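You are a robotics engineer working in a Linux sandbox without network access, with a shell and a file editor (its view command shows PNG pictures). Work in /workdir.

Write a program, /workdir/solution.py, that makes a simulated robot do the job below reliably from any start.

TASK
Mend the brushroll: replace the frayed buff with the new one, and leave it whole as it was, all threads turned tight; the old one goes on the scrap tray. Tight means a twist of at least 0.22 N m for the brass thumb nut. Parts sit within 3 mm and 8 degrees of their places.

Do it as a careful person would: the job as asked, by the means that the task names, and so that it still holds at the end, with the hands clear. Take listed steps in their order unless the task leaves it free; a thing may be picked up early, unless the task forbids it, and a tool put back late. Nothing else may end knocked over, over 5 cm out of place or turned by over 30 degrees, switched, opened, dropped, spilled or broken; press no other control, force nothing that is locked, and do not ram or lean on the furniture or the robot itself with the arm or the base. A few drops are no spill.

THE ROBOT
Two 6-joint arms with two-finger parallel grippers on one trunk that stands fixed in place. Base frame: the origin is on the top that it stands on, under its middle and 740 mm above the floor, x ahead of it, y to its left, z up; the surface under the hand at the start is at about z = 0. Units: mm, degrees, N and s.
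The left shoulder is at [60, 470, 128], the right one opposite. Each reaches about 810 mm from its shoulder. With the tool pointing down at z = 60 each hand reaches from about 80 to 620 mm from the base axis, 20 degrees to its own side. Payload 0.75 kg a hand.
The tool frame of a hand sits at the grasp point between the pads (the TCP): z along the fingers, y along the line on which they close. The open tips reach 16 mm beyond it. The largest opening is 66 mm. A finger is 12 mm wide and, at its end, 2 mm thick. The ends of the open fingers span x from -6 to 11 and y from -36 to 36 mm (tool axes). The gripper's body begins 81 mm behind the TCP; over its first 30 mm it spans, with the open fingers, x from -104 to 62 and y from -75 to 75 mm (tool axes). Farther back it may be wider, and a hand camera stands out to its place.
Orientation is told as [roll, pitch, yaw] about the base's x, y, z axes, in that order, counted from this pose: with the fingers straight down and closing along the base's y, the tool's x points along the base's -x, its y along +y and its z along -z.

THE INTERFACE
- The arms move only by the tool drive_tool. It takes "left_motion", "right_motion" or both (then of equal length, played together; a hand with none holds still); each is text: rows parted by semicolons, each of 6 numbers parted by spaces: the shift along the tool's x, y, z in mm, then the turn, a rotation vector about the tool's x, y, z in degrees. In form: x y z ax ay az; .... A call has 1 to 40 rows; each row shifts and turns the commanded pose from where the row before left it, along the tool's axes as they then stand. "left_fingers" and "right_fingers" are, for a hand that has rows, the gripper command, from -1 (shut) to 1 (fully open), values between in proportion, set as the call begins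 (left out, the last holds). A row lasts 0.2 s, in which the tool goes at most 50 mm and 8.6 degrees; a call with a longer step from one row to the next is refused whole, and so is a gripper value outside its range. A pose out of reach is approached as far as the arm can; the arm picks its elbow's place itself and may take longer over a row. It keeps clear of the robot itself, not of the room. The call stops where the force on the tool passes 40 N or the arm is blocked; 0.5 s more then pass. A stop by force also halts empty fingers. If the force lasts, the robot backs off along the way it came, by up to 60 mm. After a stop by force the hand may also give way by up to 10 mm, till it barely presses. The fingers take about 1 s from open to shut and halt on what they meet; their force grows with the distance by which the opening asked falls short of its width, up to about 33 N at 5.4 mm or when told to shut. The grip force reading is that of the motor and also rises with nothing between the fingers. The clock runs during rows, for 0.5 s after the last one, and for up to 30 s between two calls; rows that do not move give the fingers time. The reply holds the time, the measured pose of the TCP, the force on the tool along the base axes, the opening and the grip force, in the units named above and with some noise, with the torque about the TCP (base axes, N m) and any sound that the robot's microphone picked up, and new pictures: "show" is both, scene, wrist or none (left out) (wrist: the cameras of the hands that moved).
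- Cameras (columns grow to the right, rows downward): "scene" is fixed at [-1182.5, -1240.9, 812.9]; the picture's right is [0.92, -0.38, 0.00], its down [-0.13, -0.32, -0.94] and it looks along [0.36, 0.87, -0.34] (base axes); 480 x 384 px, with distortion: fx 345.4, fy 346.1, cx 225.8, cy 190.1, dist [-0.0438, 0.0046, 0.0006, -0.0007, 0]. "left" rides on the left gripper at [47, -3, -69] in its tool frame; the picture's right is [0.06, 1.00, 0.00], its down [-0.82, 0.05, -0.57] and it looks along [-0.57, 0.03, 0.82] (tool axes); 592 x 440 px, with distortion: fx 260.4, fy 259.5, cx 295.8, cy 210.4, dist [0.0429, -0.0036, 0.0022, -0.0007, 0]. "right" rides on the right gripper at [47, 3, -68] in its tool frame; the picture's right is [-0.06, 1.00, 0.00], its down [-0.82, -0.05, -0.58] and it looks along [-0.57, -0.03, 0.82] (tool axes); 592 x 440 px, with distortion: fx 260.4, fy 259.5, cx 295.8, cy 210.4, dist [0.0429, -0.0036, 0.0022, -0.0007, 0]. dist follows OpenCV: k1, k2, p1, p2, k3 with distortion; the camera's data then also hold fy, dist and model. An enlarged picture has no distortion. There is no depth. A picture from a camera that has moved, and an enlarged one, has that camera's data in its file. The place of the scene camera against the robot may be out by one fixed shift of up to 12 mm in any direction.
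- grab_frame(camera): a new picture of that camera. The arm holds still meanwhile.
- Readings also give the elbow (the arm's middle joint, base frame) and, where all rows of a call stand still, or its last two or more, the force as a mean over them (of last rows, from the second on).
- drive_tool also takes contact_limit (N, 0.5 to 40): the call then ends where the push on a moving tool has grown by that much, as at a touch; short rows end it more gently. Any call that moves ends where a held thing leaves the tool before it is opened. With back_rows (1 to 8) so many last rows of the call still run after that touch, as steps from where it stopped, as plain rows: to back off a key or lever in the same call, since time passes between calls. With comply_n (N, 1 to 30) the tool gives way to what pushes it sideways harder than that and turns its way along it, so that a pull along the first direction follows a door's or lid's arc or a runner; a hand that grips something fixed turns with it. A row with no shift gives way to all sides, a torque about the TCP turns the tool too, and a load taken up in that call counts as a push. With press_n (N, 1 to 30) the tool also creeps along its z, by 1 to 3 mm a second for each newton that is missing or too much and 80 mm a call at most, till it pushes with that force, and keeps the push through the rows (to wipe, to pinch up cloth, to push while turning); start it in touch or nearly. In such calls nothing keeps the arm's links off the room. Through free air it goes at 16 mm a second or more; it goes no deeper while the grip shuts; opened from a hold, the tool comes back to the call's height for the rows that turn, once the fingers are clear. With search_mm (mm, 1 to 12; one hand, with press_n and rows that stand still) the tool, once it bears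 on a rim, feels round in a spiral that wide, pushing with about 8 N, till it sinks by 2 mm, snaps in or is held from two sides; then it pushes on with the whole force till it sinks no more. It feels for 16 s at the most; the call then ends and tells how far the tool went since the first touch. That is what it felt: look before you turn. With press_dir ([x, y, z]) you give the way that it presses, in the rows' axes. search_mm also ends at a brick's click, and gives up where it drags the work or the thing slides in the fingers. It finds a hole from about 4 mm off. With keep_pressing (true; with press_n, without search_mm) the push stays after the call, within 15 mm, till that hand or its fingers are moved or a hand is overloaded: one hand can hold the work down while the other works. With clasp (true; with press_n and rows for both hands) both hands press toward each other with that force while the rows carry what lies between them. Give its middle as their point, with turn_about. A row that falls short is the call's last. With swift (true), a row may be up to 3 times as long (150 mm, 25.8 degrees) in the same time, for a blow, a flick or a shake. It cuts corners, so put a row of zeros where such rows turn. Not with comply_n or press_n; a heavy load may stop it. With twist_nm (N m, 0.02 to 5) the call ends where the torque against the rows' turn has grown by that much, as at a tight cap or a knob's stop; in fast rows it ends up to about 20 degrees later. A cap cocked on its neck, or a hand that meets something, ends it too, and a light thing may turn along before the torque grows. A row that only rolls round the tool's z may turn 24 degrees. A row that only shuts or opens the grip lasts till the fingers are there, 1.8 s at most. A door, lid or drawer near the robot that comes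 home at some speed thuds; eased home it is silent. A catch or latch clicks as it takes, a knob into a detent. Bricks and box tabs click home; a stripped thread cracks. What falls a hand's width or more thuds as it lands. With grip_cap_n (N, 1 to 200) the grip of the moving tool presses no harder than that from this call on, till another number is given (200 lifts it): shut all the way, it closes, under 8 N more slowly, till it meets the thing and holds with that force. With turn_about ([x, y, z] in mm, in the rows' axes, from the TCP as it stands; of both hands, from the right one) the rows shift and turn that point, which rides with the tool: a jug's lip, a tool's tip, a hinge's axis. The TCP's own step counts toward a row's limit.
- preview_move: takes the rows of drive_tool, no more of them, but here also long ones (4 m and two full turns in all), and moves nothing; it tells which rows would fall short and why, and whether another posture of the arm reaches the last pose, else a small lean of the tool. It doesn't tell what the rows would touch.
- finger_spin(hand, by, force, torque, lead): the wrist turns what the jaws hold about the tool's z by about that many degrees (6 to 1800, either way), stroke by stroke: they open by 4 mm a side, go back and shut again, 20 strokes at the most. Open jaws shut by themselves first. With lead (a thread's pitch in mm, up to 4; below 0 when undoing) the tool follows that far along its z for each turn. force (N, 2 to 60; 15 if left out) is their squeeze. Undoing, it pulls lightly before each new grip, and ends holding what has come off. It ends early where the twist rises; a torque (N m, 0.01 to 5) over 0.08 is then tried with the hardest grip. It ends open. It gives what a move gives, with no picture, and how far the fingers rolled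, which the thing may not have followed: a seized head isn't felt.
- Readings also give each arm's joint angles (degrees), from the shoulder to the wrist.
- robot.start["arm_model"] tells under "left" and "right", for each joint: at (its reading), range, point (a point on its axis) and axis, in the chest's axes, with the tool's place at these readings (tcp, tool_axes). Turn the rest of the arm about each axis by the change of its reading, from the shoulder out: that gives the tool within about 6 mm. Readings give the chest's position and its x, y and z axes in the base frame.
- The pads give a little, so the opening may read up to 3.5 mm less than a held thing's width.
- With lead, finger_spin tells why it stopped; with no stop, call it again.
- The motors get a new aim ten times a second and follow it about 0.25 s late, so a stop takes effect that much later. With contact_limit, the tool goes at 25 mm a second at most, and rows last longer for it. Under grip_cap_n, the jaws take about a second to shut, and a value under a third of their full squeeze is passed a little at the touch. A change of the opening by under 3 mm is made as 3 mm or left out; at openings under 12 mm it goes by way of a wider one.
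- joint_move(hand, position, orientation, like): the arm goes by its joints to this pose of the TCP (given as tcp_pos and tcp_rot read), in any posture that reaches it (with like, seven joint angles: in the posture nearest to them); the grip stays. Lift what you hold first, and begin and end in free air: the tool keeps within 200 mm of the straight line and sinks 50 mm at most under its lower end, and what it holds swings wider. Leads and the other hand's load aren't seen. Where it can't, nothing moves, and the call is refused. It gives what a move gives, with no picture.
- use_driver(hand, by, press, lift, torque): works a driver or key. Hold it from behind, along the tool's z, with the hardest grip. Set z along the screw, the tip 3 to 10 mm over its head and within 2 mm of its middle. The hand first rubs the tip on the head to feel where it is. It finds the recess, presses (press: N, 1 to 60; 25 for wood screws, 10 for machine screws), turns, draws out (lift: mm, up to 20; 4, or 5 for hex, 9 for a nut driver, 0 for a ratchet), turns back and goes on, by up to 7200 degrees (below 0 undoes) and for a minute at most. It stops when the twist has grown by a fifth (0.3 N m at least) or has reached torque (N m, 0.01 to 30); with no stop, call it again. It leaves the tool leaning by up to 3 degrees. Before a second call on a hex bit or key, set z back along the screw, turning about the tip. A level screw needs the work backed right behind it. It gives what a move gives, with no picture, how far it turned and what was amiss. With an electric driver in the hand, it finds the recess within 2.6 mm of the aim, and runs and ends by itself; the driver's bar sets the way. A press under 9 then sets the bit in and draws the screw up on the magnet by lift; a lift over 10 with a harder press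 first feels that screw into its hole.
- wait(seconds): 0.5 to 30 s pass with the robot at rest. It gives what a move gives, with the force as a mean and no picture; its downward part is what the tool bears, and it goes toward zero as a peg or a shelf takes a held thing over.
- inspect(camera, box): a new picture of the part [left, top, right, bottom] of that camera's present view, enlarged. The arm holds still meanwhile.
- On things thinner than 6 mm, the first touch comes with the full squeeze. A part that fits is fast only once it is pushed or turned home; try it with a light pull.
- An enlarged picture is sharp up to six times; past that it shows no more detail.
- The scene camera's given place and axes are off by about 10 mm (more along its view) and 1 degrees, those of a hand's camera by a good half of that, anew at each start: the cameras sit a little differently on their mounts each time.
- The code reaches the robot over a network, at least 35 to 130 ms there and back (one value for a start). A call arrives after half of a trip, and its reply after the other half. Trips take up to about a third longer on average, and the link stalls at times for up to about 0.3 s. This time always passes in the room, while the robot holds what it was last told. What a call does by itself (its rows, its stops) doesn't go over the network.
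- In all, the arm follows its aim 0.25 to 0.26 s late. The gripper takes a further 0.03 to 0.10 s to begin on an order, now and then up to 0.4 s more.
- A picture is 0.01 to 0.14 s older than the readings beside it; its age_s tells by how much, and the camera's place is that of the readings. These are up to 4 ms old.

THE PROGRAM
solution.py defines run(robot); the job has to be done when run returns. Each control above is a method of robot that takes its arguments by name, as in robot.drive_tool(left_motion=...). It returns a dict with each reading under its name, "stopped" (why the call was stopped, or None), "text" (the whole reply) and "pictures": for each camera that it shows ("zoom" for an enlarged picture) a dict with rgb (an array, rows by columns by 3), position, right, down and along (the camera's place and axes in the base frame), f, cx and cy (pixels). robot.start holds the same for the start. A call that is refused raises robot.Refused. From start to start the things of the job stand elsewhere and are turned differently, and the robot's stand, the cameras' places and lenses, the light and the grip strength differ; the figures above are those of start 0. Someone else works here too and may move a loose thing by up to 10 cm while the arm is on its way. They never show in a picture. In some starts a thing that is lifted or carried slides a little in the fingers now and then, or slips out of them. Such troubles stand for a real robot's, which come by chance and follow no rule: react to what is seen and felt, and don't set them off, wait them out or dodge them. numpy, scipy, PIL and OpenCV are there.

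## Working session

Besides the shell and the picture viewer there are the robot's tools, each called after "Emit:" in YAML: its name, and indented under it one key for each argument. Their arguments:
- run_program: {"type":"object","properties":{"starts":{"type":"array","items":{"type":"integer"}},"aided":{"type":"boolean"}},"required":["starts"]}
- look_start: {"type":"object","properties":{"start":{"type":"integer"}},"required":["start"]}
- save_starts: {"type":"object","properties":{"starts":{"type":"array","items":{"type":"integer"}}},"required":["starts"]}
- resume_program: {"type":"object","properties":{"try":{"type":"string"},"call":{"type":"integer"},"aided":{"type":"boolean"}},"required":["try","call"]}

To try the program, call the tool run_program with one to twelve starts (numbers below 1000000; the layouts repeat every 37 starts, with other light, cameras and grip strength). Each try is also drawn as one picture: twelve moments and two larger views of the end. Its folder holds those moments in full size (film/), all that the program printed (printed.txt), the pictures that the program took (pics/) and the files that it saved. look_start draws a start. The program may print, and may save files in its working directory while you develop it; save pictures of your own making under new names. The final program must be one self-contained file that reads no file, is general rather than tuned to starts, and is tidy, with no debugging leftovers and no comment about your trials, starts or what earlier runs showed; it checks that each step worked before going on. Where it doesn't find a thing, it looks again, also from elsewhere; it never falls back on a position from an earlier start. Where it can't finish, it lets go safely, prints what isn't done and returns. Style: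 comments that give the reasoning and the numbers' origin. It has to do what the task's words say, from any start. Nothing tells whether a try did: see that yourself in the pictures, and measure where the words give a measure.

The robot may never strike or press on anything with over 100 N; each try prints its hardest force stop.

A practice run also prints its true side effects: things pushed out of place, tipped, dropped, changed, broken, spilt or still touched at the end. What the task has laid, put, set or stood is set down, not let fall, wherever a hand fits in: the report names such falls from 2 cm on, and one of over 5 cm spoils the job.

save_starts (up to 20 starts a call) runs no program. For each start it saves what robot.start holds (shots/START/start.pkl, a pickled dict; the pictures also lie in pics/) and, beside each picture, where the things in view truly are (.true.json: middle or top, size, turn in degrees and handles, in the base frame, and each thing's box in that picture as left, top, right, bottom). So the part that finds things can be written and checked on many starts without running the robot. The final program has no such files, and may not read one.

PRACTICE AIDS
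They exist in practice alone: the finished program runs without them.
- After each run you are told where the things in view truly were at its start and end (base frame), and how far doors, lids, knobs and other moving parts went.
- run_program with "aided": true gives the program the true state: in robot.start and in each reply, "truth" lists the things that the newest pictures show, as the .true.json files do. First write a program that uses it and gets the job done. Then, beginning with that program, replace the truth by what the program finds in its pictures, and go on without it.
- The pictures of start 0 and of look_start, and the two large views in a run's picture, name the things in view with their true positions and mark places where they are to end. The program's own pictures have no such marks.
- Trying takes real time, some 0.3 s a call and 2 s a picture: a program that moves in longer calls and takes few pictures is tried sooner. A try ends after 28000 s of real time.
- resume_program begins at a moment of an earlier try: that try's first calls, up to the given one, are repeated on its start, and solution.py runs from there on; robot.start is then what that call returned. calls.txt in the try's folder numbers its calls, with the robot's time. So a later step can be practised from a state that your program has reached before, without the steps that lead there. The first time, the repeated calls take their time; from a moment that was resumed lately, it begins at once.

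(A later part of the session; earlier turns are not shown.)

```bash
cd /workdir && for s in 12 29 14; do grep -v TRUE runs/038_start$s/log.txt | grep -m1 -B100 "turn up" | grep -v "SEE sight\|calib" | cut -c1-330; echo; done; grep -v "TRUE \(tan\|clamp\|frayed\|brass\|scrap\)\|SEE sight\|glide\|calib" runs/038_start9/log.txt | sed -n 36,90p | sed 's/ lag \[[^]]*\]//' | cut -c1-150
```

```text
stand [224.  46.   0.] tray [ 224. -228.    0.]
at foot [224.  48.   0.] None False 04:58:55
  SEE aslant v022 new buff [362.3 -537.2 31.6] n [0.04 0.75 0.66] share 0.24 score 0.00 y0 side 0.0
outlines [ 364. -546.   18.] [ 234. -214.   18.] [ 220. -262.   18.] blobs [ 356.  -538.    33.8] [ 460.  -326.    33.8] [ 472.  -574.    33.8] [ 222.  -268.    33.8] [ 456.  -108.    33.8] [ 486.  -452.    33.8] [ 460.  -276.    33.8] [ 470.  -500.    33.8] [ 446.  -158.    33.8] [ 252.  -228.    33.8]
  SEE aslant v033 new buff [364.6 -548.8 25.8] n [-0.09 -0.64  0.77] share 0.24 score 0.00 y0 side 0.0
  SEE aslant v041 new buff [264.3 -200.7 43.9] n [0.73 0.64 0.21] share 0.26 score 0.00 y0 side 0.0
  SEE aslant v049 new buff [473.9 -293.7 24.1] n [ 0.91 -0.    0.42] share 0.39 score 0.00 y0 side 0.0
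  SEE aslant v057 new buff [496.3 -546.8 16.8] n [ 0.88 -0.04  0.47] share 0.40 score 0.00 y0 side 0.0
  SEE aslant v065 new buff [246.7 -287.3 27.2] n [ 0.64 -0.76  0.08] share 0.29 score 0.00 y0 side 0.0
  SEE aslant v073 new buff [434.3 -89.3 17.4] n [0.95 0.09 0.31] share 0.60 score 0.00 y0 side 0.0
  SEE aslant v081 new buff [430.1 -66.8 35.0] n [ 0.91 -0.02  0.41] share 0.44 score 0.00 y0 side 0.0
outlines [ 364. -520.   18.] blobs [ 364.  -506.    33.8] [ 202.  -208.    33.8] [ 262.  -178.    33.8]
  SEE aslant v092 new buff [364.6 -548.3 24.9] n [-0.11 -0.6   0.79] share 0.24 score 0.00 y0 side 0.0
  SEE aslant v100 new buff [174.7 -239.2 46.4] n [-0.79 -0.57  0.22] share 0.27 score 0.00 y0 side 0.0
  SEE aslant v108 new buff [260.0 -192.2 46.2] n [0.76 0.63 0.18] share 0.27 score 0.00 y0 side 0.0
stand [224.  46.   0.] tray [ 224. -228.    0.]
outlines [ 364. -532.   18.] [288. 496.  18.] [238. 496.  18.] [424. 538.  18.] [478. 374.  18.] [ 196. -228.   18.] blobs [400.  514.   33.8] [ 356.  -508.    33.8] [ 222.  -232.    33.8] [486.  368.   33.8] [170.  280.   33.8] [ 490.  -114.    33.8] [ 440.  -118.    33.8] [328.  474.   33.8] [312.  538.   33.8] [442.  344.   3
  SEE aslant v134 new buff [297.3 495.9 29.8] n [ 0.06 -0.03  1.  ] share 0.33 score 0.00 y0 side 0.0
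  SEE aslant v142 new buff [204.3 508.3 26.8] n [-0.97 -0.08  0.25] share 0.30 score 0.00 y0 side 0.0
  SEE aslant v150 new buff [407.4 523.4 24.4] n [-0.2  -0.1   0.98] share 0.25 score 0.00 y0 side 0.0
  SEE aslant v158 new buff [258.7 -198.1 42.9] n [0.67 0.65 0.36] share 0.25 score 0.00 y0 side 0.0
  SEE aslant v166 new buff [486.6 420.9 1.3] n [ 0.92 -0.    0.39] share 0.57 score 0.00 y0 side 0.0
turn up 775.9376970540098 [478.35 420.97   7.72] [ 0.    0.   -0.21] 40 -26.836742618286564

stand [266. -20.   0.] tray [ 224. -216.    0.]
at foot [268. -22.   0.] None False 04:59:05
  SEE aslant v022 new buff [318.8 -471.8 30.8] n [-0.08 -0.73  0.68] share 0.24 score 0.00 y0 side 0.0
outlines [ 320. -468.   18.] [ 218. -202.   18.] [ 242. -246.   18.] blobs [ 312.  -462.    33.8] [ 216.  -230.    33.8] [ 252.  -266.    33.8] [ 264.  -216.    33.8]
  SEE aslant v033 new buff [318.0 -471.7 30.9] n [-0.18 -0.73  0.66] share 0.23 score 0.00 y0 side 0.0
  SEE aslant v041 new buff [185.4 -196.3 36.3] n [-0.89  0.18  0.41] share 0.26 score 0.00 y0 side 0.0
  SEE aslant v049 new buff [184.4 -201.8 34.7] n [-0.91  0.16  0.39] share 0.27 score 0.00 y0 side 0.0
  SEE aslant v057 new buff [268.4 -242.6 44.7] n [ 0.93 -0.29  0.24] share 0.32 score 0.00 y0 side 0.0
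  SEE aslant v065 new buff [269.2 -229.3 34.0] n [-0.95  0.24  0.19] share 0.32 score 0.00 y0 side 0.0
stand [268. -20.   0.] tray [ 224. -216.    0.]
outlines [ 322. -462.   18.] [ 248. -206.   18.] blobs [404.  588.   33.8] [ 226.  -218.    33.8] [ 310.  -462.    33.8] [320.  552.   33.8] [456.  564.   33.8]
  SEE aslant v091 new buff [411.7 600.3 17.7] n [-0.25  0.08  0.96] share 0.24 score 0.00 y0 side 0.0
  SEE aslant v098 new buff [298.6 579.0 28.6] n [-0.02  0.04  1.  ] share 0.35 score 0.00 y0 side 0.0
  SEE aslant v106 new buff [483.1 534.9 32.4] n [ 0.9  -0.05  0.43] share 0.67 score 0.00 y0 side 0.0
  SEE aslant v114 new buff [515.1 533.6 48.5] n [ 0.83 -0.02  0.56] share 0.70 score 0.00 y0 side 0.0
turn up 1350.4880403289335 [507.62 533.74  53.52] [ 0.    0.   -1.45] 40 -16.11420807894956

stand [200. -20.   0.] tray [ 346. -276.    0.]
at foot [200. -20.   0.] None False 04:59:16
  SEE aslant v022 new buff [345.8 -563.7 27.5] n [-0.07 -0.64  0.76] share 0.23 score 0.00 y0 side 0.0
outlines [ 344. -560.   18.] [ 348. -250.   18.] [ 342. -300.   18.] blobs [ 336.  -554.    33.8] [ 332.  -308.    33.8] [ 378.  -288.    33.8] [ 440.  -122.    33.8]
  SEE aslant v033 new buff [355.6 -559.8 16.4] n [ 0.08 -0.16  0.98] share 0.23 score 0.00 y0 side 0.0
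  SEE aslant v041 new buff [370.5 -231.9 47.3] n [0.77 0.57 0.28] share 0.30 score 0.00 y0 side 0.0
  SEE aslant v049 new buff [365.5 -333.7 30.5] n [ 0.69 -0.69  0.21] share 0.29 score 0.00 y0 side 0.0
  SEE aslant v057 new buff [395.3 -309.4 28.0] n [ 0.68 -0.72  0.13] share 0.35 score 0.00 y0 side 0.0
  SEE aslant v064 new buff [427.8 -97.9 46.3] n [ 0.93 -0.07  0.36] share 0.45 score 0.00 y0 side 0.0
stand [200. -20.   0.] tray [ 346. -276.    0.]
outlines [ 344. -560.   18.] [322. 480.  18.] blobs [416.  494.   33.8] [338.  456.   33.8] [ 350.  -552.    33.8] [328.  516.   33.8] [344.  362.   33.8] [332.  572.   33.8] [ 360.  -284.    33.8]
  SEE aslant v090 new buff [308.2 481.3 28.4] n [-0.04 -0.09  0.99] share 0.33 score 0.00 y0 side 0.0
  SEE aslant v098 new buff [419.6 505.0 22.9] n [-0.25 -0.11  0.96] share 0.25 score 0.00 y0 side 0.0
  SEE aslant v106 new buff [308.6 481.5 28.7] n [-0.04 -0.07  1.  ] share 0.32 score 0.00 y0 side 0.0
  SEE aslant v114 new buff [308.1 481.8 28.9] n [-0.02 -0.1   0.99] share 0.34 score 0.00 y0 side 0.0
  SEE aslant v122 new buff [338.1 357.0 43.3] n [0.99 0.1  0.05] share 0.73 score 0.00 y0 side 0.0
  SEE aslant v130 new buff [338.1 357.1 43.3] n [1.   0.09 0.03] share 0.67 score 0.00 y0 side 0.0
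turn up 280.7483062703947 [329.18 356.36  53.01] [0.   0.   4.97] 40 -48.23641348479268

  settled 1 [-0.47 -0.55 -0.53] [ -0.17 -30.16 -94.76] [-0.1  -0.35 -0.86 -0.51 -0.    0.11  0.45  0.52  0.1  -0.38  0.27  0.45]
pinched c113 t=293 l [223.0 115.1 20.8] [-0.0 -30.0 -94.7] F [-0.2 1.4 0.9] Tz 0.03 w 46.7 12.4  
      TRUE brushroll stand [215.0, 12.0, 65.0] -61.0 0
      TRUE buff [223.0, 128.0, 11.0] -79.0 0
STOPPED c114 t=300 l [219.4 129.3 19.8] [-0.0 -29.3 -95.7] F [0.3 0.1 0.1] Tz -0.08 w 44.8 17.3 stopped in row 31 (left hand): the force on the tool p
      TRUE buff [225.0, 12.0, 234.0] -172.0 29
      TRUE buff [217.0, 18.0, 234.0] -52.0 29
      TRUE buff [215.0, 7.0, 231.0] 68.0 29
at foot [212.  16.   0.] [104.   0.   0.] 109.17875251164945 05:03:23
      TRUE buff [293.0, 243.0, 262.0] 19.0 29
      TRUE buff [263.0, 126.0, 244.0] 19.0 29
      TRUE buff [147.0, 142.0, 251.0] 19.0 29
      TRUE buff [143.0, 248.0, 193.0] -19.0 39
      TRUE buff [228.0, 203.0, 182.0] -67.0 24
      TRUE buff [219.0, 131.0, 185.0] -13.0 14
      TRUE buff [195.0, 167.0, 213.0] 61.0 41
      TRUE buff [217.0, 63.0, 254.0] -85.0 29
      TRUE buff [221.0, 370.0, 272.0] 23.0 28
stand [212.  14.   0.] tray [ 312. -220.    0.]
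      TRUE buff [221.0, 370.0, 272.0] 23.0 29
  SEE aslant v050 new buff [119.1 -2.3 19.7] n [-0.98  0.13  0.17] share 0.25 score 0.00 y0 side 0.0
outlines blobs [412.  -56.   33.8] [396.   -2.   33.8] [ 314.  -226.    33.8]
  SEE aslant v060 new buff [411.4 -28.4 43.6] n [0.96 0.01 0.29] share 0.40 score 0.00 y0 side 0.0
  SEE aslant v068 new buff [417.6 23.7 30.0] n [0.96 0.04 0.29] share 0.39 score 0.00 y0 side 0.0
  SEE aslant v076 new buff [279.9 -250.8 37.2] n [-0.72 -0.59  0.37] share 0.29 score 0.00 y0 side 0.0
      TRUE buff [220.0, 8.0, 163.0] -47.0 29
      TRUE buff [211.0, 34.0, 155.0] -46.0 30
      TRUE buff [292.0, 244.0, 260.0] 24.0 29
      TRUE buff [266.0, 128.0, 244.0] 24.0 29
      TRUE buff [148.0, 144.0, 249.0] 25.0 29
      TRUE buff [144.0, 247.0, 194.0] -13.0 39
      TRUE buff [227.0, 203.0, 181.0] -61.0 24
      TRUE buff [218.0, 131.0, 185.0] -8.0 14
      TRUE buff [195.0, 168.0, 213.0] 67.0 41
      TRUE buff [218.0, 64.0, 254.0] -85.0 30
      TRUE buff [221.0, 370.0, 272.0] 23.0 29
      TRUE buff [221.0, 370.0, 271.0] 23.0 29
stand [212.  14.   0.] tray [ 312. -220.    0.]
outlines [ 380. -468.   18.] blobs [ 378.  -452.    33.8] [410.  580.   33.8] [334.  550.   33.8] [448.  420.   33.8] [456.  556.   33.8] [286.  536. 
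  SEE aslant v102 new buff [377.6 -497.3 23.4] n [-0.13 -0.99  0.03] share 0.25 score 0.00 y0 side 0.0
      TRUE buff [406.0, 572.0, 156.0] 43.0 27
      TRUE buff [378.0, 563.0, 151.0] 43.0 23
      TRUE buff [378.0, 562.0, 151.0] 43.0 23
      TRUE buff [391.0, 650.0, 183.0] -57.0 21
      TRUE buff [374.0, 673.0, 181.0] -49.0 21
      TRUE buff [301.0, 595.0, 183.0] 12.0 23
      TRUE buff [329.0, 492.0, 184.0] 72.0 23
      TRUE buff [393.0, 469.0, 186.0] 109.0 24
  SEE aslant v110 new buff [448.1 565.7 40.8] n [ 0.93 -0.08  0.35] share 0.22 score 0.00 y0 side 0.0
      TRUE buff [330.0, 540.0, 152.0] 41.0 23
      TRUE buff [303.0, 532.0, 151.0] 41.0 22
      TRUE buff [399.0, 617.0, 184.0] -107.0 22
      TRUE buff [301.0, 642.0, 182.0] -50.0 22
      TRUE buff [227.0, 566.0, 184.0] 11.0 22
      TRUE buff [253.0, 463.0, 182.0] 71.0 23
```

```bash
cd /workdir && ls && wc -l src/*.py && cat src/a_base.py src/b_calib.py
```

```text
a1.py
a2.py
build.py
c_arm_old.py
dbg.py
devlib.py
dv.py
e.py
e1.py
e10.py
e11.py
e12.py
e13.py
e14.py
e15.py
e16.py
e17.py
e18.py
e19.py
e2.py
e20.py
e21.py
e22.py
e23.py
e3.py
e4.py
e5.py
e6.py
e7.py
e8.py
e9.py
elib.py
g1.py
kin.py
lg
lib0.py
lib1.py
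m.py
m1.png
m2.png
mh
mont.py
off.py
offcal.py
p.py
pics
rl
runs
rv.py
sfm.py
shots
show.py
solution.py
src
src_v1
src_v2
src_v3
start0
sub.py
summ.py
t1.py
t10.py
t11.py
t2.py
t3.py
t4.py
t5.py
t6.py
t7.py
t8.py
t9.py
  180 src/a_base.py
  126 src/b_calib.py
  199 src/c_arm.py
  202 src/d_vision.py
  104 src/e_table.py
  211 src/f_look.py
  185 src/g_handle.py
  149 src/h_fetch.py
  108 src/j_job.py
 1464 total
from contextlib import suppress

import cv2
import numpy as np
from scipy.optimize import least_squares, minimize
from scipy.spatial.transform import Rotation

UP = np.array([0.0, 0.0, 1.0])
TOOL_DOWN = np.diag([-1.0, 1.0, -1.0])
MOVING = [0, 1, 3, 4, 5, 6]          # the third of the seven listed joints is fixed


class Trouble(Exception):
    """A step that could not be done."""


class Mishap(Trouble):
    """A step that failed but may be tried again after a fresh look."""


class Astray(Mishap):
    """A mishap that shows the map of the table to be out of date."""


def rot(vec):
    """Rotation matrix of a rotation vector in degrees."""
    return cv2.Rodrigues(np.radians(np.asarray(vec, float)))[0]


def rotvec(R):
    return Rotation.from_matrix(R).as_rotvec(degrees=True)


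def from_rpy(rpy):
    return Rotation.from_euler("xyz", rpy, degrees=True).as_matrix() @ TOOL_DOWN


def to_rpy(R):
    return Rotation.from_matrix(R @ TOOL_DOWN).as_euler("xyz", degrees=True)


def down(yaw, lean=0.0, roll=0.0):
    """Fingers down at this yaw; with lean > 0 they point ahead, away from the camera's side."""
    return rot([0, 0, yaw]) @ rot([0, -lean, 0]) @ rot([roll, 0, 0]) @ TOOL_DOWN


def yaw_of(R):
    return np.degrees(np.arctan2(-R[0, 1], R[1, 1]))


def heading(deg):
    return np.array([np.cos(np.radians(deg)), np.sin(np.radians(deg)), 0.0])


def bearing(v):
    return np.degrees(np.arctan2(v[1], v[0]))


def wrap(deg, period=360.0):
    return (deg + period / 2) % period - period / 2


def at(p, z):
    return np.array([p[0], p[1], z], float)


def flat(v):
    return float(np.hypot(v[0], v[1]))


def unit(v):
    return v / np.linalg.norm(v)


def tilt_of(v):
    return np.degrees(np.arctan2(flat(v), v[2]))


def swing(a, b):
    """The smallest rotation that takes the unit vector a to b."""
    axis = np.cross(a, b)
    return rot(axis / max(np.linalg.norm(axis), 1e-9) * np.degrees(np.arctan2(np.linalg.norm(axis), a @ b)))


def nearest_rotation(M):
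    u, _, vt = np.linalg.svd(M)
    return u @ vt


class Chain:
    """Forward and inverse kinematics of one arm, from the model that the robot gives."""

    def __init__(self, model, chest):
        self.zero = np.array(model["at"])[MOVING]
        self.axes = np.array([unit(np.array(model["axis"][j])) for j in MOVING])
        self.points = np.array(model["point"])[MOVING] + chest
        self.limits = np.array(model["range"])[MOVING]
        self.tcp = np.array(model["tcp"]) + chest
        self.tool = nearest_rotation(np.array(model["tool_axes"]).T)

    def pose(self, q, with_jacobian=False):
        R, t, axes, points = np.eye(3), np.zeros(3), [], []
        for axis, point, angle in zip(self.axes, self.points, q - self.zero):
            axes.append(R @ axis)
            points.append(R @ point + t)
            turn = rot(axis * angle)
            t, R = t + R @ (point - turn @ point), R @ turn
        p = R @ self.tcp + t
        if not with_jacobian:
            return p, R @ self.tool
        axes = np.array(axes)
        return p, R @ self.tool, np.vstack([np.radians(np.cross(axes, p - np.array(points))).T, axes.T])

    def angles(self, p, R, q):
        """Joint angles near q for the pose, and whether they reach it within their ranges."""
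        q = np.array(q, float)
        for _ in range(40):
            p0, R0, J = self.pose(q, True)
            miss = np.r_[p - p0, rotvec(R @ R0.T)]
            if abs(miss).max() < 1e-3:
                return q, bool(((q > self.limits[:, 0]) & (q < self.limits[:, 1])).all())
            step = np.linalg.solve(J.T @ J + 1e-4 * np.eye(6), J.T @ miss)
            q += step * min(1.0, 20 / abs(step).max())
        return q, False


class View:
    """A hand camera's picture; its place follows the arm's calibration."""

    def __init__(self, arm, picture):
        self.arm, self.rgb = arm, picture["rgb"]
        self.f = np.array([picture["f"], picture.get("fy") or picture["f"]])
        self.centre = np.array([picture["cx"], picture["cy"]])
        self.dist = np.zeros(5) if picture.get("dist") is None else np.array(picture["dist"], float)
        R = nearest_rotation(np.c_[picture["right"], picture["down"], picture["along"]]) @ arm.mount[1].T
        self.q = arm.chain.angles(picture["position"] - R @ arm.mount[0], R, arm.q)[0]
        self.width, self.load = arm.width, arm.load
        self.p, self.R = arm.camera_pose(self.q, arm.errors)

    def tool(self):
        return self.arm.pose(self.q)

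    def project(self, points):
        """Pixels of points in the base frame; those far outside the view land at -99."""
        local = (np.asarray(points, float) - self.p) @ self.R
        depth = np.maximum(local[..., 2], 1e-3)
        x, y = local[..., 0] / depth, local[..., 1] / depth
        r2 = x * x + y * y
        k1, k2, p1, p2, _ = self.dist
        radial = 1 + k1 * r2 + k2 * r2 * r2
        uv = np.stack([x * radial + 2 * p1 * x * y + p2 * (r2 + 2 * x * x),
                       y * radial + p1 * (r2 + 2 * y * y) + 2 * p2 * x * y], -1) * self.f + self.centre
        return np.where((r2 < 3)[..., None], uv, -99.0)

    def rays(self, uv):
        K = np.array([[self.f[0], 0, self.centre[0]], [0, self.f[1], self.centre[1]], [0, 0, 1]])
        xy = cv2.undistortPoints(np.asarray(uv, float).reshape(-1, 1, 2), K, self.dist).reshape(-1, 2)
        return np.c_[xy, np.ones(len(xy))] @ self.R.T

    def on_level(self, uv, z):
        d = self.rays(uv)
        return self.p + d * (z - self.p[2]) / d[:, 2:]

    def inside(self, uv, margin=2):
        h, w = self.rgb.shape[:2]
        return (uv[..., 0] > margin) & (uv[..., 0] < w - 1 - margin) & (uv[..., 1] > margin) & (uv[..., 1] < h - 1 - margin)

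    def past_fingers(self, points):
        """Which points no finger hides: those short of the tips (tool x 11, z 16), and those between the jaws."""
        p, R = self.tool()
        eye, sight = (self.p - p) @ R, (points - self.p) @ R
        short = sight[..., 0] * (18 - eye[2]) > sight[..., 2] * (max(11, self.load) + 2 - eye[0])
        between = abs(eye[1] + sight[..., 1] * (eye[0] + 18) / np.maximum(-sight[..., 0], 1e-6)) < self.width / 2 - 2
        return short if self.load else short | between

    def sample(self, points, image=None):
        """Colours at a 2-D array of points, and where these are in the picture."""
        uv = self.project(points).astype(np.float32)
        colours = cv2.remap(self.rgb if image is None else image, uv[..., 0], uv[..., 1], cv2.INTER_LINEAR)
        return colours, self.inside(uv)


# ---------------------------------------------------------------- the table, and calibration on its grain

MAP_ORIGIN = np.array([0.0, -520.0])
MAP_SHAPE = (480, 1040)              # 1 mm cells: the top between the robot and the leaflets


def map_points(z=0.0):
    x, y = np.meshgrid(np.arange(MAP_SHAPE[0]) + MAP_ORIGIN[0], np.arange(MAP_SHAPE[1]) + MAP_ORIGIN[1], indexing="ij")
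    return np.stack([x, y, np.full_like(x, z)], -1)


def disc(radius):
    return cv2.getStructuringElement(cv2.MORPH_ELLIPSE, (2 * radius + 1, 2 * radius + 1))


def tint(rgb):
    """Log ratios red/green and green/blue: nearly free of the light's strength."""
    g = np.log(rgb.astype(np.float32) + 6)
    return np.stack([g[..., 0] - g[..., 1], g[..., 1] - g[..., 2]], -1)


def bare_wood(top, seen):
    """Cells of a top view that have the table's colour, which is the commonest warm one in it."""
    soft = cv2.GaussianBlur(top, (0, 0), 1.5)
    t, light = tint(soft), soft.max(-1)
    warm = seen & (light > 45) & (t[..., 0] > 0.06) & (t[..., 0] < 0.6) & (t[..., 1] > 0.08) & (t[..., 1] < 0.9)
    if warm.sum() < 500:
        return warm
    usual = np.median(t[warm], 0)
    near = warm & (abs(t[..., 0] - usual[0]) < 0.16) & (abs(t[..., 1] - usual[1]) < 0.25)
    return near & (light > 0.35 * np.median(light[warm]))


def grain(view):
    """The wood's fine pattern as seen from above, and where whole patches of it are in view."""
    points = map_points()
    top, seen = view.sample(points)
    seen &= np.linalg.norm(points - view.p, axis=-1) < 1.55 * view.p[2]
    level = np.log(top.astype(np.float32).mean(-1) + 5)
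    pattern = cv2.GaussianBlur(level, (0, 0), 1.1) - cv2.GaussianBlur(level, (0, 0), 4.5)
    wood = cv2.morphologyEx(bare_wood(top, seen).astype(np.uint8), cv2.MORPH_CLOSE, disc(2))
    return pattern, cv2.erode(wood, np.ones((41, 41), np.uint8), borderValue=0)


def match_grain(a, b, reach, most=120):
    """Table points that look alike in two top views, up to reach mm apart."""
    half, edge = 16, 16 + reach
    both = (a[1] & b[1])[edge:-edge - 1:12, edge:-edge - 1:12]
    cells = np.argwhere(both) * 12 + edge
    pairs = []
    for x, y in cells[::max(1, len(cells) // most)]:
        score = cv2.matchTemplate(b[0][x - edge:x + edge + 1, y - edge:y + edge + 1],
                                  a[0][x - half:x + half + 1, y - half:y + half + 1], cv2.TM_CCOEFF_NORMED)
        u, v = np.unravel_index(score.argmax(), score.shape)
        if score[u, v] > 0.6 and min(u, v) > 0 and max(u, v) < 2 * reach:
            pairs.append([x, y, x + u - reach + peak(*score[u - 1:u + 2, v]), y + v - reach + peak(*score[u, v - 1:v + 2])])
    return np.array(pairs).reshape(-1, 2, 2) + MAP_ORIGIN


def peak(left, middle, right):
    """Offset of the top of the parabola through three samples."""
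    return 0.5 * (left - right) / np.minimum(left - 2 * middle + right, -1e-9)


# Expected size of an arm's errors: six joint zeros (degrees), then the camera's seat (mm, degrees).
ERROR_SPREAD = np.array([0.8, 0.6, 0.6, 3, 3, 3, 4, 4, 4, 0.7, 0.7, 0.7])
READING_SPREAD = np.array([0.2, 0.2, 0.2, 0.04, 0.04, 0.04])


def calibrate(arms, views, reaches):
    """Fit the arms' errors so that all views agree on where the table's grain lies.

    Each view may also depart a little from its arm's model, as readings do.
    Returns the median disagreement in mm, and the number of points on which the two arms agree."""
    first = 12 * len(arms)
    spread = np.r_[np.tile(ERROR_SPREAD, len(arms)), np.tile(READING_SPREAD, len(views))]
    x = np.r_[np.concatenate([arm.errors for arm in arms]), np.zeros(6 * len(views))]

    def camera(k):
        """Pose of view k and its derivative by all unknowns."""
        view, i, j = views[k], 12 * arms.index(views[k].arm), first + 6 * k
        p, R = view.arm.camera_pose(view.q, x[i:i + 12])
        D = np.zeros((6, len(x)))
        for n, step in enumerate(np.eye(12) * 0.01):
            p1, R1 = view.arm.camera_pose(view.q, x[i:i + 12] + step)
            D[:, i + n] = np.r_[p1 - p, rotvec(R1 @ R.T)] / 0.01
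        D[:, j:j + 6] = np.eye(6)
        return p + x[j:j + 3], rot(x[j + 3:j + 6]) @ R, D

    def ground(cam, rays):
        p, R, _ = cam
        arm_of = rays @ R.T
        arm_of *= -p[2] / arm_of[:, 2:]
        slide = np.eye(3)[None, :2] - (arm_of[:, :2] / arm_of[:, 2:])[:, :, None] * UP
        return (p + arm_of)[:, :2], np.concatenate([slide, np.radians(np.cross(arm_of[:, None], slide))], 2).reshape(-1, 6)

    for reach in reaches:
        tops = [grain(view) for view in views]
        links = []
        for i in range(len(views)):
            for j in range(i):
                pairs = match_grain(tops[i], tops[j], reach)
                if len(pairs) >= 6:
                    rays = [(np.c_[pairs[:, n], np.zeros(len(pairs))] - views[k].p) @ views[k].R for n, k in enumerate((i, j))]
                    links.append((i, j, *rays))
        if not links:
            return np.inf, 0
        for scale in np.geomspace(reach / 4, 0.3, 10):
            cams = [camera(k) for k in range(len(views))]
            H, g, misses = np.diag(spread ** -2.0), x / spread ** 2, []
            for i, j, rays_i, rays_j in links:
                (a, Ja), (b, Jb) = ground(cams[i], rays_i), ground(cams[j], rays_j)
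                misses.append(np.linalg.norm(a - b, axis=1))
                weight = np.repeat(1 / (1 + (misses[-1] / scale) ** 2) ** 2, 2) / 0.4 ** 2
                J, D = np.c_[Ja, -Jb], np.r_[cams[i][2], cams[j][2]]
                H += D.T @ (J.T * weight @ J) @ D
                g += D.T @ (J.T * weight @ (a - b).ravel())
            x -= np.linalg.solve(H, g)
        for k, view in enumerate(views):
            view.p, view.R, _ = camera(k)
    for n, arm in enumerate(arms):
        arm.errors = x[12 * n:12 * n + 12].copy()
    shared = sum(int((m < 0.6).sum()) for (i, j, *_), m in zip(links, misses) if views[i].arm is not views[j].arm)
    return float(np.median(np.concatenate(misses))), shared
```

```bash
cd /workdir && cat src/c_arm.py src/d_vision.py
```

```text
# ---------------------------------------------------------------- one arm

STRETCH = 594.0                      # shoulder to wrist with the elbow still a little bent (links of 306 and 300 mm)
HAND = 200.0                         # wrist to TCP
OPEN = 66.0
HARDEST = 200.0                      # a cap on the grip that never takes effect
CRUISE = 182.0                       # TCP height at which a held part passes 25 mm over the spindle
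SLACK = np.array([0.3, 0.6, 0.45, 0.6, 0.5, 0.45])   # degrees by which friction typically holds each joint back


class Arm:
    """One arm, moved and read in true (calibrated) poses."""

    def __init__(self, robot, name):
        self.robot, self.name = robot, name
        self.side = 1 if name == "left" else -1
        self.chain = Chain(robot.start["arm_model"][name], np.array(robot.start["chest position"]))
        self.shoulder = self.chain.points[1]
        self.errors = np.zeros(12)
        self.read(robot.start)
        self.aim = self.q.copy()         # the commanded joint angles; rows count from them
        self.lags = np.array([-SLACK, SLACK])   # command less reading after a move down, and up, each joint's scale
        self.load = 0.0                  # radius of what the hand holds
        picture = robot.start["pictures"][name]
        p, R = self.chain.pose(self.q)
        self.mount = (R.T @ (picture["position"] - p),
                      R.T @ nearest_rotation(np.c_[picture["right"], picture["down"], picture["along"]]))
        self.lens = View(self, picture)

    def read(self, reply):
        get = lambda key: np.array(reply[f"{self.name}_{key}"])
        self.q = self.chain.angles(get("tcp_pos"), from_rpy(get("tcp_rot")), get("joint angles")[MOVING])[0]
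        self.force, self.torque, self.width = get("wrist_force"), get("torque"), float(get("width"))
        self.reply, self.squeeze = reply, float(get("gripper_force"))  #D
        return reply

    def camera_pose(self, q, errors):
        p, R = self.chain.pose(q + errors[:6])
        return p + R @ (self.mount[0] + errors[6:9]), R @ rot(errors[9:]) @ self.mount[1]

    def pose(self, q=None):
        return self.chain.pose((self.q if q is None else q) + self.errors[:6])

    def facing(self, p):
        """The yaw at which the wrist is untwisted over p."""
        return bearing(p - self.shoulder)

    def ceiling(self, p):
        """The greatest height that the TCP reaches over p with the fingers down."""
        return np.sqrt(np.maximum(STRETCH ** 2 - ((p - self.shoulder)[..., :2] ** 2).sum(-1), 0)) + self.shoulder[2] - HAND

    def in_reach(self, p):
        """The point itself or, if it is too far out or in, the nearest one at its height that the TCP reaches."""
        span = np.sqrt(STRETCH ** 2 - (p[2] + HAND - self.shoulder[2]) ** 2)
        return at(self.shoulder + heading(self.facing(p)) * np.clip(flat(p - self.shoulder), 170, span), p[2])

    def joints_for(self, p, R):
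        near = self.aim + self.errors[:6]
        near[5] += self.side * (self.twist(p, R) - self.twist(*self.pose(self.aim)))
        return self.chain.angles(np.asarray(p, float), R, near)[0] - self.errors[:6]

    def twist(self, p, R):
        return wrap(yaw_of(R) - self.facing(p))

    def rows(self, start, end):
        """Rows from one posture to another, each with the posture at its end; halved till the robot allows them."""
        (p0, R0), (p, R) = self.chain.pose(start), self.chain.pose(end)
        row = np.r_[R0.T @ (p - p0), rotvec(R0.T @ R)]
        if np.linalg.norm(row[:3]) < 49 and np.linalg.norm(row[3:]) < (8.5 if abs(row[:5]).max() > 0.05 else 23.9):
            return [(" ".join(f"{v:.4f}" for v in row), end)]
        return self.rows(start, (start + end) / 2) + self.rows((start + end) / 2, end)

    def play(self, joints, opening=None, **options):
        """Drive through these postures. Returns why the robot stopped short, or None."""
        if opening is not None:
            options[f"{self.name}_fingers"] = float(np.clip(2 * opening / OPEN - 1, -1, 1))
        rows = [row for start, end in zip([self.aim] + joints, joints) for row in self.rows(start, end)]
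        for first in range(0, len(rows), 40):
            texts, ends = zip(*rows[first:first + 40])
            try:
                stopped = self.read(self.robot.drive_tool(**{f"{self.name}_motion": "; ".join(texts)}, **options))["stopped"]
            except self.robot.Refused as refusal:
                raise Mishap(f"a move was refused ({refusal})") from None
            if not stopped and abs(ends[-1] - self.q).max() > 12:
                stopped = "it fell far short"
            self.aim = np.array(self.q if stopped else ends[-1])
            if stopped:
                st(self, 'STOPPED')  #D
                if self.load and "left the tool" in stopped:
                    raise Mishap("the hand felt its load go")
                return stopped
        return None

    def line(self, p, R, step, start):
        """Joint angles along the straight way to a pose; the wrist turns the way that its range allows."""
        p0, R0 = self.pose(start)
        p, twist = np.asarray(p, float), (self.twist(p0, R0), self.twist(p, R))
        lean = [rotvec(down(yaw_of(M)).T @ M) for M in (R0, R)]
        turn = abs(twist[1] - twist[0]) + abs(wrap(self.facing(p) - self.facing(p0))) + np.linalg.norm(lean[1] - lean[0])
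        n = int(max(1, np.ceil(np.linalg.norm(p - p0) / step), np.ceil(turn / 8)))
        joints, q = [], start + self.errors[:6]
        for share in np.arange(1, n + 1) / n:
            point = p0 + share * (p - p0)
            axes = down(self.facing(point) + np.interp(share, (0, 1), twist)) @ rot(lean[0] + share * (lean[1] - lean[0]))
            q, reached = self.chain.angles(point, axes, q)
            if not reached:
                raise Mishap(f"{point.round()} is out of the {self.name} arm's reach")
            joints.append(q - self.errors[:6])
        return joints

    def go(self, p, R, step=35.0):
        joints = self.line(p, R, step, self.aim)
        if self.play(joints + joints[-1:]):
            raise Mishap(f"the {self.name} arm was stopped on its way")

    def travel(self, p, R, height=CRUISE):
        """Up, across above everything, and down. Far out, where the arm can't be that high, it slopes."""
        start, R0 = self.pose(self.aim)
        corners = [(start, R0), (p, R)] if flat(p - start) > 15 or abs(wrap(yaw_of(R) - yaw_of(R0))) > 10 else []
        joints = [self.aim]
        for (end, axes), order in zip(corners, (1, -1)):
            top = max(height, end[2])
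            for point in [at(end, max(end[2], min(top, self.ceiling(end)))), self.in_reach(at(end, top))][::order]:
                joints += self.line(point, axes, 35, joints[-1])
        joints += self.line(p, R, 25, joints[-1])
        if self.play(joints[1:] + joints[-1:]):
            raise Mishap(f"the {self.name} arm was stopped on its way")

    def settle(self, p, R, within):
        """Come to rest at a pose.

        The joints stick and slip by about half a degree, so small corrections fail. The last 12 mm
        are driven again and again instead, each joint's command leading by the lag that it has shown."""
        self.go(p + 12 * UP, R)
        goal = self.joints_for(p, R)
        way = np.where(goal - self.aim > 0.05, 1, -1)
        run_up = way * np.maximum(abs(goal - self.aim), 1.5 * SLACK)
        onward, backward = ((way + 1) // 2, range(6)), ((1 - way) // 2, range(6))
        for attempt in range(12):
            self.play([goal - run_up + self.lags[backward]] * 2)
            if attempt:
                self.lags[backward] += (goal - run_up - self.q) / min(attempt, 2)
            self.play([goal - share * run_up + self.lags[onward] for share in (1, 0.7, 0.45, 0.25, 0.1, 0)])
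            self.lags[onward] += np.clip(goal - self.q, -1, 1) / min(attempt + 1, 3)
            miss = self.pose()[0] - p
            if flat(miss) < within * (1 + 0.08 * attempt) and abs(miss[2]) < 2.5:
                break
        log('  settled', attempt, miss, to_rpy(self.pose()[1]), self.lags.ravel())  #D

    def glide(self, p, R, step=5.0, push=8.0):
        """Move straight and without leaning, in steps that are corrected from the readings.

        It gives up once it has fallen behind under a force of push N. Returns the mm that it fell short."""
        way = unit(p - self.pose()[0])
        joints = self.line(p, R, step, self.q)
        change = joints[-1] - self.q
        lead = np.where(abs(change) > 0.4, np.where(change > 0, self.lags[1], self.lags[0]), self.lags.mean(0))
        for q in joints + joints[-1:] * 3:
            self.play([(self.aim + q + lead) / 2, q + lead])
            behind = (self.pose(q)[0] - self.pose()[0]) @ way
            st(self, '   glide')  #D
            if (behind > 2 and -self.force @ way > push) or (q is joints[-1] and behind < 1.5):
                break
            lead += 0.5 * np.clip(np.where(abs(q - self.q) > 0.5 * SLACK, q - self.q, 0), -1, 1)
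        return (p - self.pose()[0]) @ way

    def roll(self, degrees, rate=20.0, **options):
        """Turn the hand about its axis, anticlockwise from above, at rate degrees a row."""
        n = int(np.ceil(abs(degrees) / rate))
        return self.play([self.aim + np.eye(6)[5] * self.side * degrees * k / n for k in range(1, n + 1)], **options)

    def relax(self):
        """Stop pressing: command the posture that the arm is in."""
        self.play([self.q + self.lags.mean(0)])

    def shut(self, force, width=0.0):
        self.play([self.aim] * (4 if width else 1), width, grip_cap_n=force)

    def open(self, width=OPEN):
        self.play([self.aim], width)
        self.load = 0.0

    def look(self):
        return seen_by(View(self, self.robot.grab_frame(camera=self.name)["pictures"][self.name]))  #D
        return View(self, self.robot.grab_frame(camera=self.name)["pictures"][self.name])

    def zoom(self, point, size):
        """An enlarged picture of what lies within size mm of a point."""
        lens = self.lens
        lens.p, lens.R = self.camera_pose(self.q, self.errors)
        u, v = lens.project(point)
        half = max(size * lens.f[0] / max((point - lens.p) @ lens.R[:, 2], 40), 40)
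        h, w = lens.rgb.shape[:2]
        box = [int(np.clip(u - half, 0, w - 60)), int(np.clip(v - half, 0, h - 60)),
               int(np.clip(u + half, 60, w)), int(np.clip(v + half, 60, h))]
        return seen_by(View(self, self.robot.inspect(camera=self.name, box=box)["pictures"]["zoom"]))  #D
        return View(self, self.robot.inspect(camera=self.name, box=box)["pictures"]["zoom"])


# ---------------------------------------------------------------- the parts, and their poses in close pictures

class Part:
    """A round part. rims and seams are the radii of the edges and of the thin dark lines on its top face."""

    def __init__(self, name, seat, height, width, grip, rims, seams=(), underside=None):
        self.name, self.seat, self.height, self.width, self.grip = name, seat, height, width, grip
        self.top, self.rims, self.seams = seat + height, rims, seams
        # All its circles: radius, height above the part's middle, and whether they face up (1) or down (-1).
        self.circles = [(r, height / 2, 1) for r in rims + seams] + (underside or [(r, -height / 2, -1) for r in rims + seams])

    def rise(self, tilt):
        """The height of its middle above what it rests on, at a tilt in degrees."""
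        return abs(heading(tilt)) @ [self.height / 2, self.width / 2, 0]


# Sizes in mm as measured on the brushroll; seat is the height of a part's underside on the spindle.
NUT = Part("thumb nut", 115, 19, 33, 25, (4.25, 16.6), underside=[(16.6, -4.5, -1), (10, -9.5, -1), (4.25, -9.5, -1)])
FLANGE = Part("flange", 103, 12, 41, 20, (20.8,))
RING = Part("tan ring", 85, 18, 53, 15, (9.05, 13.4, 22.35))
OLD = Part("frayed buff", 67, 18, 52, 15, (26.85,), (13.9, 20.85))
NEW = Part("new buff", 67, 18, 52, 15, (26.85,), (13.9, 20.85))
TIP = Part("spindle's tip", 130, 0, 6, 0, (3.0,))


class Face:
    """A round face as seen: centre, normal, the share of its outlines that was found, and a side of its square hole."""

    def __init__(self, centre, normal, share, side=np.zeros(3)):
        self.centre, self.normal, self.share, self.side = centre, normal, share, side

    def moved(self, p, R):
        return Face(p + R @ self.centre, R @ self.normal, self.share, R @ self.side)


def plane_axes(normal):
    u = unit(np.cross(np.eye(3)[abs(normal).argmin()], normal))
    return np.array([u, np.cross(normal, u)])


def spokes_round(normal, count):
    angles = np.linspace(0, 2 * np.pi, count, endpoint=False)
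    return np.c_[np.cos(angles), np.sin(angles)] @ plane_axes(normal)


def smooth(view, pixels):
    """A picture's colours on a root scale, which evens out the camera's grain, and blurred."""
    return cv2.GaussianBlur(np.sqrt(view.rgb.astype(np.float32) + 4), (0, 0), pixels)


def rectified(view, centre, normal, half, cell):
    """The picture as seen square on to a plane: colours, validity, points."""
    steps = np.arange(-round(half / cell), round(half / cell) + 1) * cell
    points = centre + np.stack(np.meshgrid(steps, steps, indexing="ij"), -1) @ plane_axes(normal)
    pixels = cell * view.f[0] / np.linalg.norm(centre - view.p)
    colours, seen = view.sample(points, smooth(view, max(0.5 * pixels, 0.8)))
    return colours, seen, points


def edge_field(colours, seen, faint=0.12):
    """Edge directions as complex numbers of twice the angle, of size 1 at clear edges whatever the contrast."""
    a, b = np.gradient(cv2.GaussianBlur(colours, (0, 0), 0.8), axis=(0, 1))
    energy = (a * a + b * b).mean(-1)
    field = np.dstack([(a * a - b * b).mean(-1), (2 * a * b).mean(-1), energy])
    field = cv2.GaussianBlur(field * cv2.erode(seen.astype(np.uint8), disc(4))[..., None], (0, 0), 1.0)
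    return (field[..., 0] + 1j * field[..., 1]) / (field[..., 2] + faint ** 2)


def correlate(field, kernel):
    return sum(cv2.filter2D(part(field).astype(np.float32), -1, part(kernel).astype(np.float32), borderType=cv2.BORDER_CONSTANT)
               for part in (np.real, np.imag))


def circle_kernel(radii, cell):
    """Correlated with an edge field, this gives 1 at the centre of perfect circles."""
    n = int(max(radii) / cell) + 3
    z = np.add.outer(np.arange(-n, n + 1), 1j * np.arange(-n, n + 1))
    weight = sum(np.exp(-0.5 * (abs(z) - r / cell) ** 2) / np.sqrt(r) for r in radii)
    return weight / weight.sum() * np.exp(2j * np.angle(z))


def outline_points(view, image, part, centre, normal, reach):
    """Rays to the strongest edge (or darkest line) across each of the part's circles, with their radii."""
    spokes = spokes_round(normal, 72)
    steps = np.arange(-reach - 0.3, reach + 0.31, 0.05)
    rays, radii = [], []
    for radius in part.rims + part.seams:
        points = centre + spokes[:, None] * (radius + steps)[:, None]
        colours, seen = view.sample(points, image)
        before, after = colours[:, :-12] - colours[:, 6:-6], colours[:, 12:] - colours[:, 6:-6]
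        strength = (before + after).mean(-1) if radius in part.seams else np.linalg.norm(colours[:, 9:-3] - colours[:, 3:-9], axis=-1)
        best = strength.argmax(1)
        good = seen.all(1) & (best > 0) & (best < strength.shape[1] - 1) & (strength.max(1) > 0.25)
        rays.append(points[good, best[good] + 6] - view.p)
        radii.append(np.full(good.sum(), radius))
    return np.concatenate(rays), np.concatenate(radii)


def fit_face(view, part, centre, normal, depth, tilt):
    """Fit the circles to the picture; depth (mm) and tilt (degrees) say how unsure the given plane is."""
    image = smooth(view, 1.0)
    axes, sight = plane_axes(normal), unit(centre - view.p)

    def pose(x):
        return centre + x[:2] @ axes + x[2] * sight, rot(x[3:] @ axes) @ normal

    def misses(x):
        c, n = pose(x)
        return np.linalg.norm(view.p + rays * ((c - view.p) @ n / (rays @ n))[:, None] - c, axis=1) - radii

    x = np.zeros(5)
    for reach in (1.6, 1.0, 0.7):
        rays, radii = outline_points(view, image, part, *pose(x), reach * min(1, part.width / 12))
        if len(rays) < 12:
            return Face(centre, normal, 0.0)
        x = least_squares(lambda x: np.r_[misses(x), 0.4 * x[2:] / [depth, tilt, tilt]], x, loss="soft_l1", f_scale=0.15).x
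    return Face(*pose(x), (abs(misses(x)) < 0.45).sum() / (72 * len(part.rims + part.seams)))


def square_side(view, face, inner=3.5, outer=8.3):
    """Direction of a side of the square hole: the commonest edge direction, taken modulo 90 degrees, round the centre."""
    colours, seen, points = rectified(view, face.centre, face.normal, outer + 1, 0.1)
    distance = np.linalg.norm(points - face.centre, axis=-1)
    edges = edge_field(colours, seen, 0.2)[(distance > inner) & (distance < outer)]
    angles = np.arange(0, 90, 0.25)
    votes = np.exp(-0.5 * (wrap(np.degrees(np.angle(edges))[:, None] / 2 - angles, 90) / 4) ** 2).T @ abs(edges)
    return heading(angles[votes.argmax()])[:2] @ plane_axes(face.normal)


def is_yellow(view, face):
    """By the log ratio of green to blue, 15 mm from the centre: brass and tan have over 0.6, steel and cloth under 0.25."""
    colours, _ = view.sample(face.centre + 15 * spokes_round(face.normal, 72)[None])
    return np.median(tint(colours)[..., 1]) > 0.42


def find_face(view, part, centre, normal=UP, reach=12.0, depth=3.0, tilt=3.0):
    """The part's top face within reach mm of where it is expected, or None."""
    radii, cell = part.rims + part.seams, 0.2 if part is TIP else 0.4
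    best = (-1.0, None)
    for shift in np.arange(-(depth // 3), depth // 3 + 1) * 3:
        colours, seen, points = rectified(view, centre + shift * normal, normal, reach + max(radii) + 2, cell)
        score = correlate(edge_field(colours, seen), circle_kernel(radii, cell))
        score[np.linalg.norm(points - centre - shift * normal, axis=-1) > reach] = -1
        best = max(best, (score.max(), points.reshape(-1, 3)[score.argmax()]), key=lambda found: found[0])
    face = fit_face(view, part, best[1], normal, depth, tilt)
    face.score = best[0]; face.yellow = is_yellow(view, face)  #D
    face.side = square_side(view, face)
    return face


def contour(part, middle, normal, eye):
    """The points of a part's circles that show to an eye, and their tangents."""
    spokes, sight = spokes_round(normal, 36), unit(eye - middle)
    shown = [spokes[(side * normal @ sight > 0.2) | ((radius > part.width / 2 - 1) & (spokes @ sight > 0.2))]
             for radius, _, side in part.circles]
    points = [middle + level * normal + radius * out for (radius, level, _), out in zip(part.circles, shown)]
    return np.concatenate(points), np.cross(normal, np.concatenate(shown))


def find_tumbled(views, part, near):
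    """The top face of a part that lies any way up within 25 mm of a place, from views all round it.

    All poses are tried against blurred edges, and the best are refined against sharper ones."""
    fields = []
    for view in views:
        edges = edge_field(smooth(view, 0.8), np.ones(view.rgb.shape[:2]))
        edges, pixels = np.dstack([edges.real, edges.imag]).astype(np.float32), view.f[0] / np.linalg.norm(near - view.p)
        fields.append({blur: cv2.GaussianBlur(edges, (0, 0), blur * pixels) for blur in (1.5, 0.6, 0.2)})

    def agreement(middles, normal, blur):
        total, count, middle = np.zeros(len(middles)), 1, middles.mean(0)
        for view, field in zip(views, fields):
            points, tangents = contour(part, middle, normal, view.p)
            if len(points):
                uv, shifts = view.project(points), view.project(middles) - view.project(middle)
                across = -np.exp(2j * np.angle((view.project(points + tangents) - uv) @ [1j, 1]))
                found = cv2.remap(field[blur], (uv + shifts[:, None]).astype(np.float32), None, cv2.INTER_LINEAR)
                total, count = total + found[..., 0] @ across.real + found[..., 1] @ across.imag, count + len(points)
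        return total / count

    def refined(middle, normal, blur):
        def turned(x):
            return rot(2 * x[3:] @ plane_axes(normal)) @ normal
        fit = minimize(lambda x: -agreement((middle + x[:3])[None], turned(x), blur)[0], np.zeros(5), method="Nelder-Mead",
                       options={"initial_simplex": 3 * blur * np.eye(6, 5, -1), "xatol": 0.1, "fatol": 1e-3})
        return -fit.fun, middle + fit.x[:3], turned(fit.x)

    steps, guesses = np.arange(-24, 25, 3.0), []
    grid = np.stack(np.meshgrid(steps, steps, np.arange(0, 21, 4.0)), -1).reshape(-1, 3)    # it may lie on the foot or a board
    for tilt in range(0, 181 if part is NUT else 91, 10):
        middles = grid + at(near, part.rise(tilt))
        for turn in np.linspace(0, 360, int(36 * heading(tilt)[1]) + 1, endpoint=False):
            normal = rot(tilt * heading(turn)) @ UP
            scores = agreement(middles, normal, 1.5)
            guesses.append((scores.max(), middles[scores.argmax()], normal))
    for keep, blur in ((20, 0.6), (4, 0.2)):
        guesses = [refined(middle, normal, blur) for _, middle, normal in sorted(guesses, key=lambda guess: -guess[0])[:keep]]
    share, middle, normal = max(guesses, key=lambda guess: guess[0])
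    normal = normal if part is NUT or normal[2] > 0 else -normal          # the other parts are alike on both sides
    return Face(middle + normal * part.height / 2, normal, share)
```

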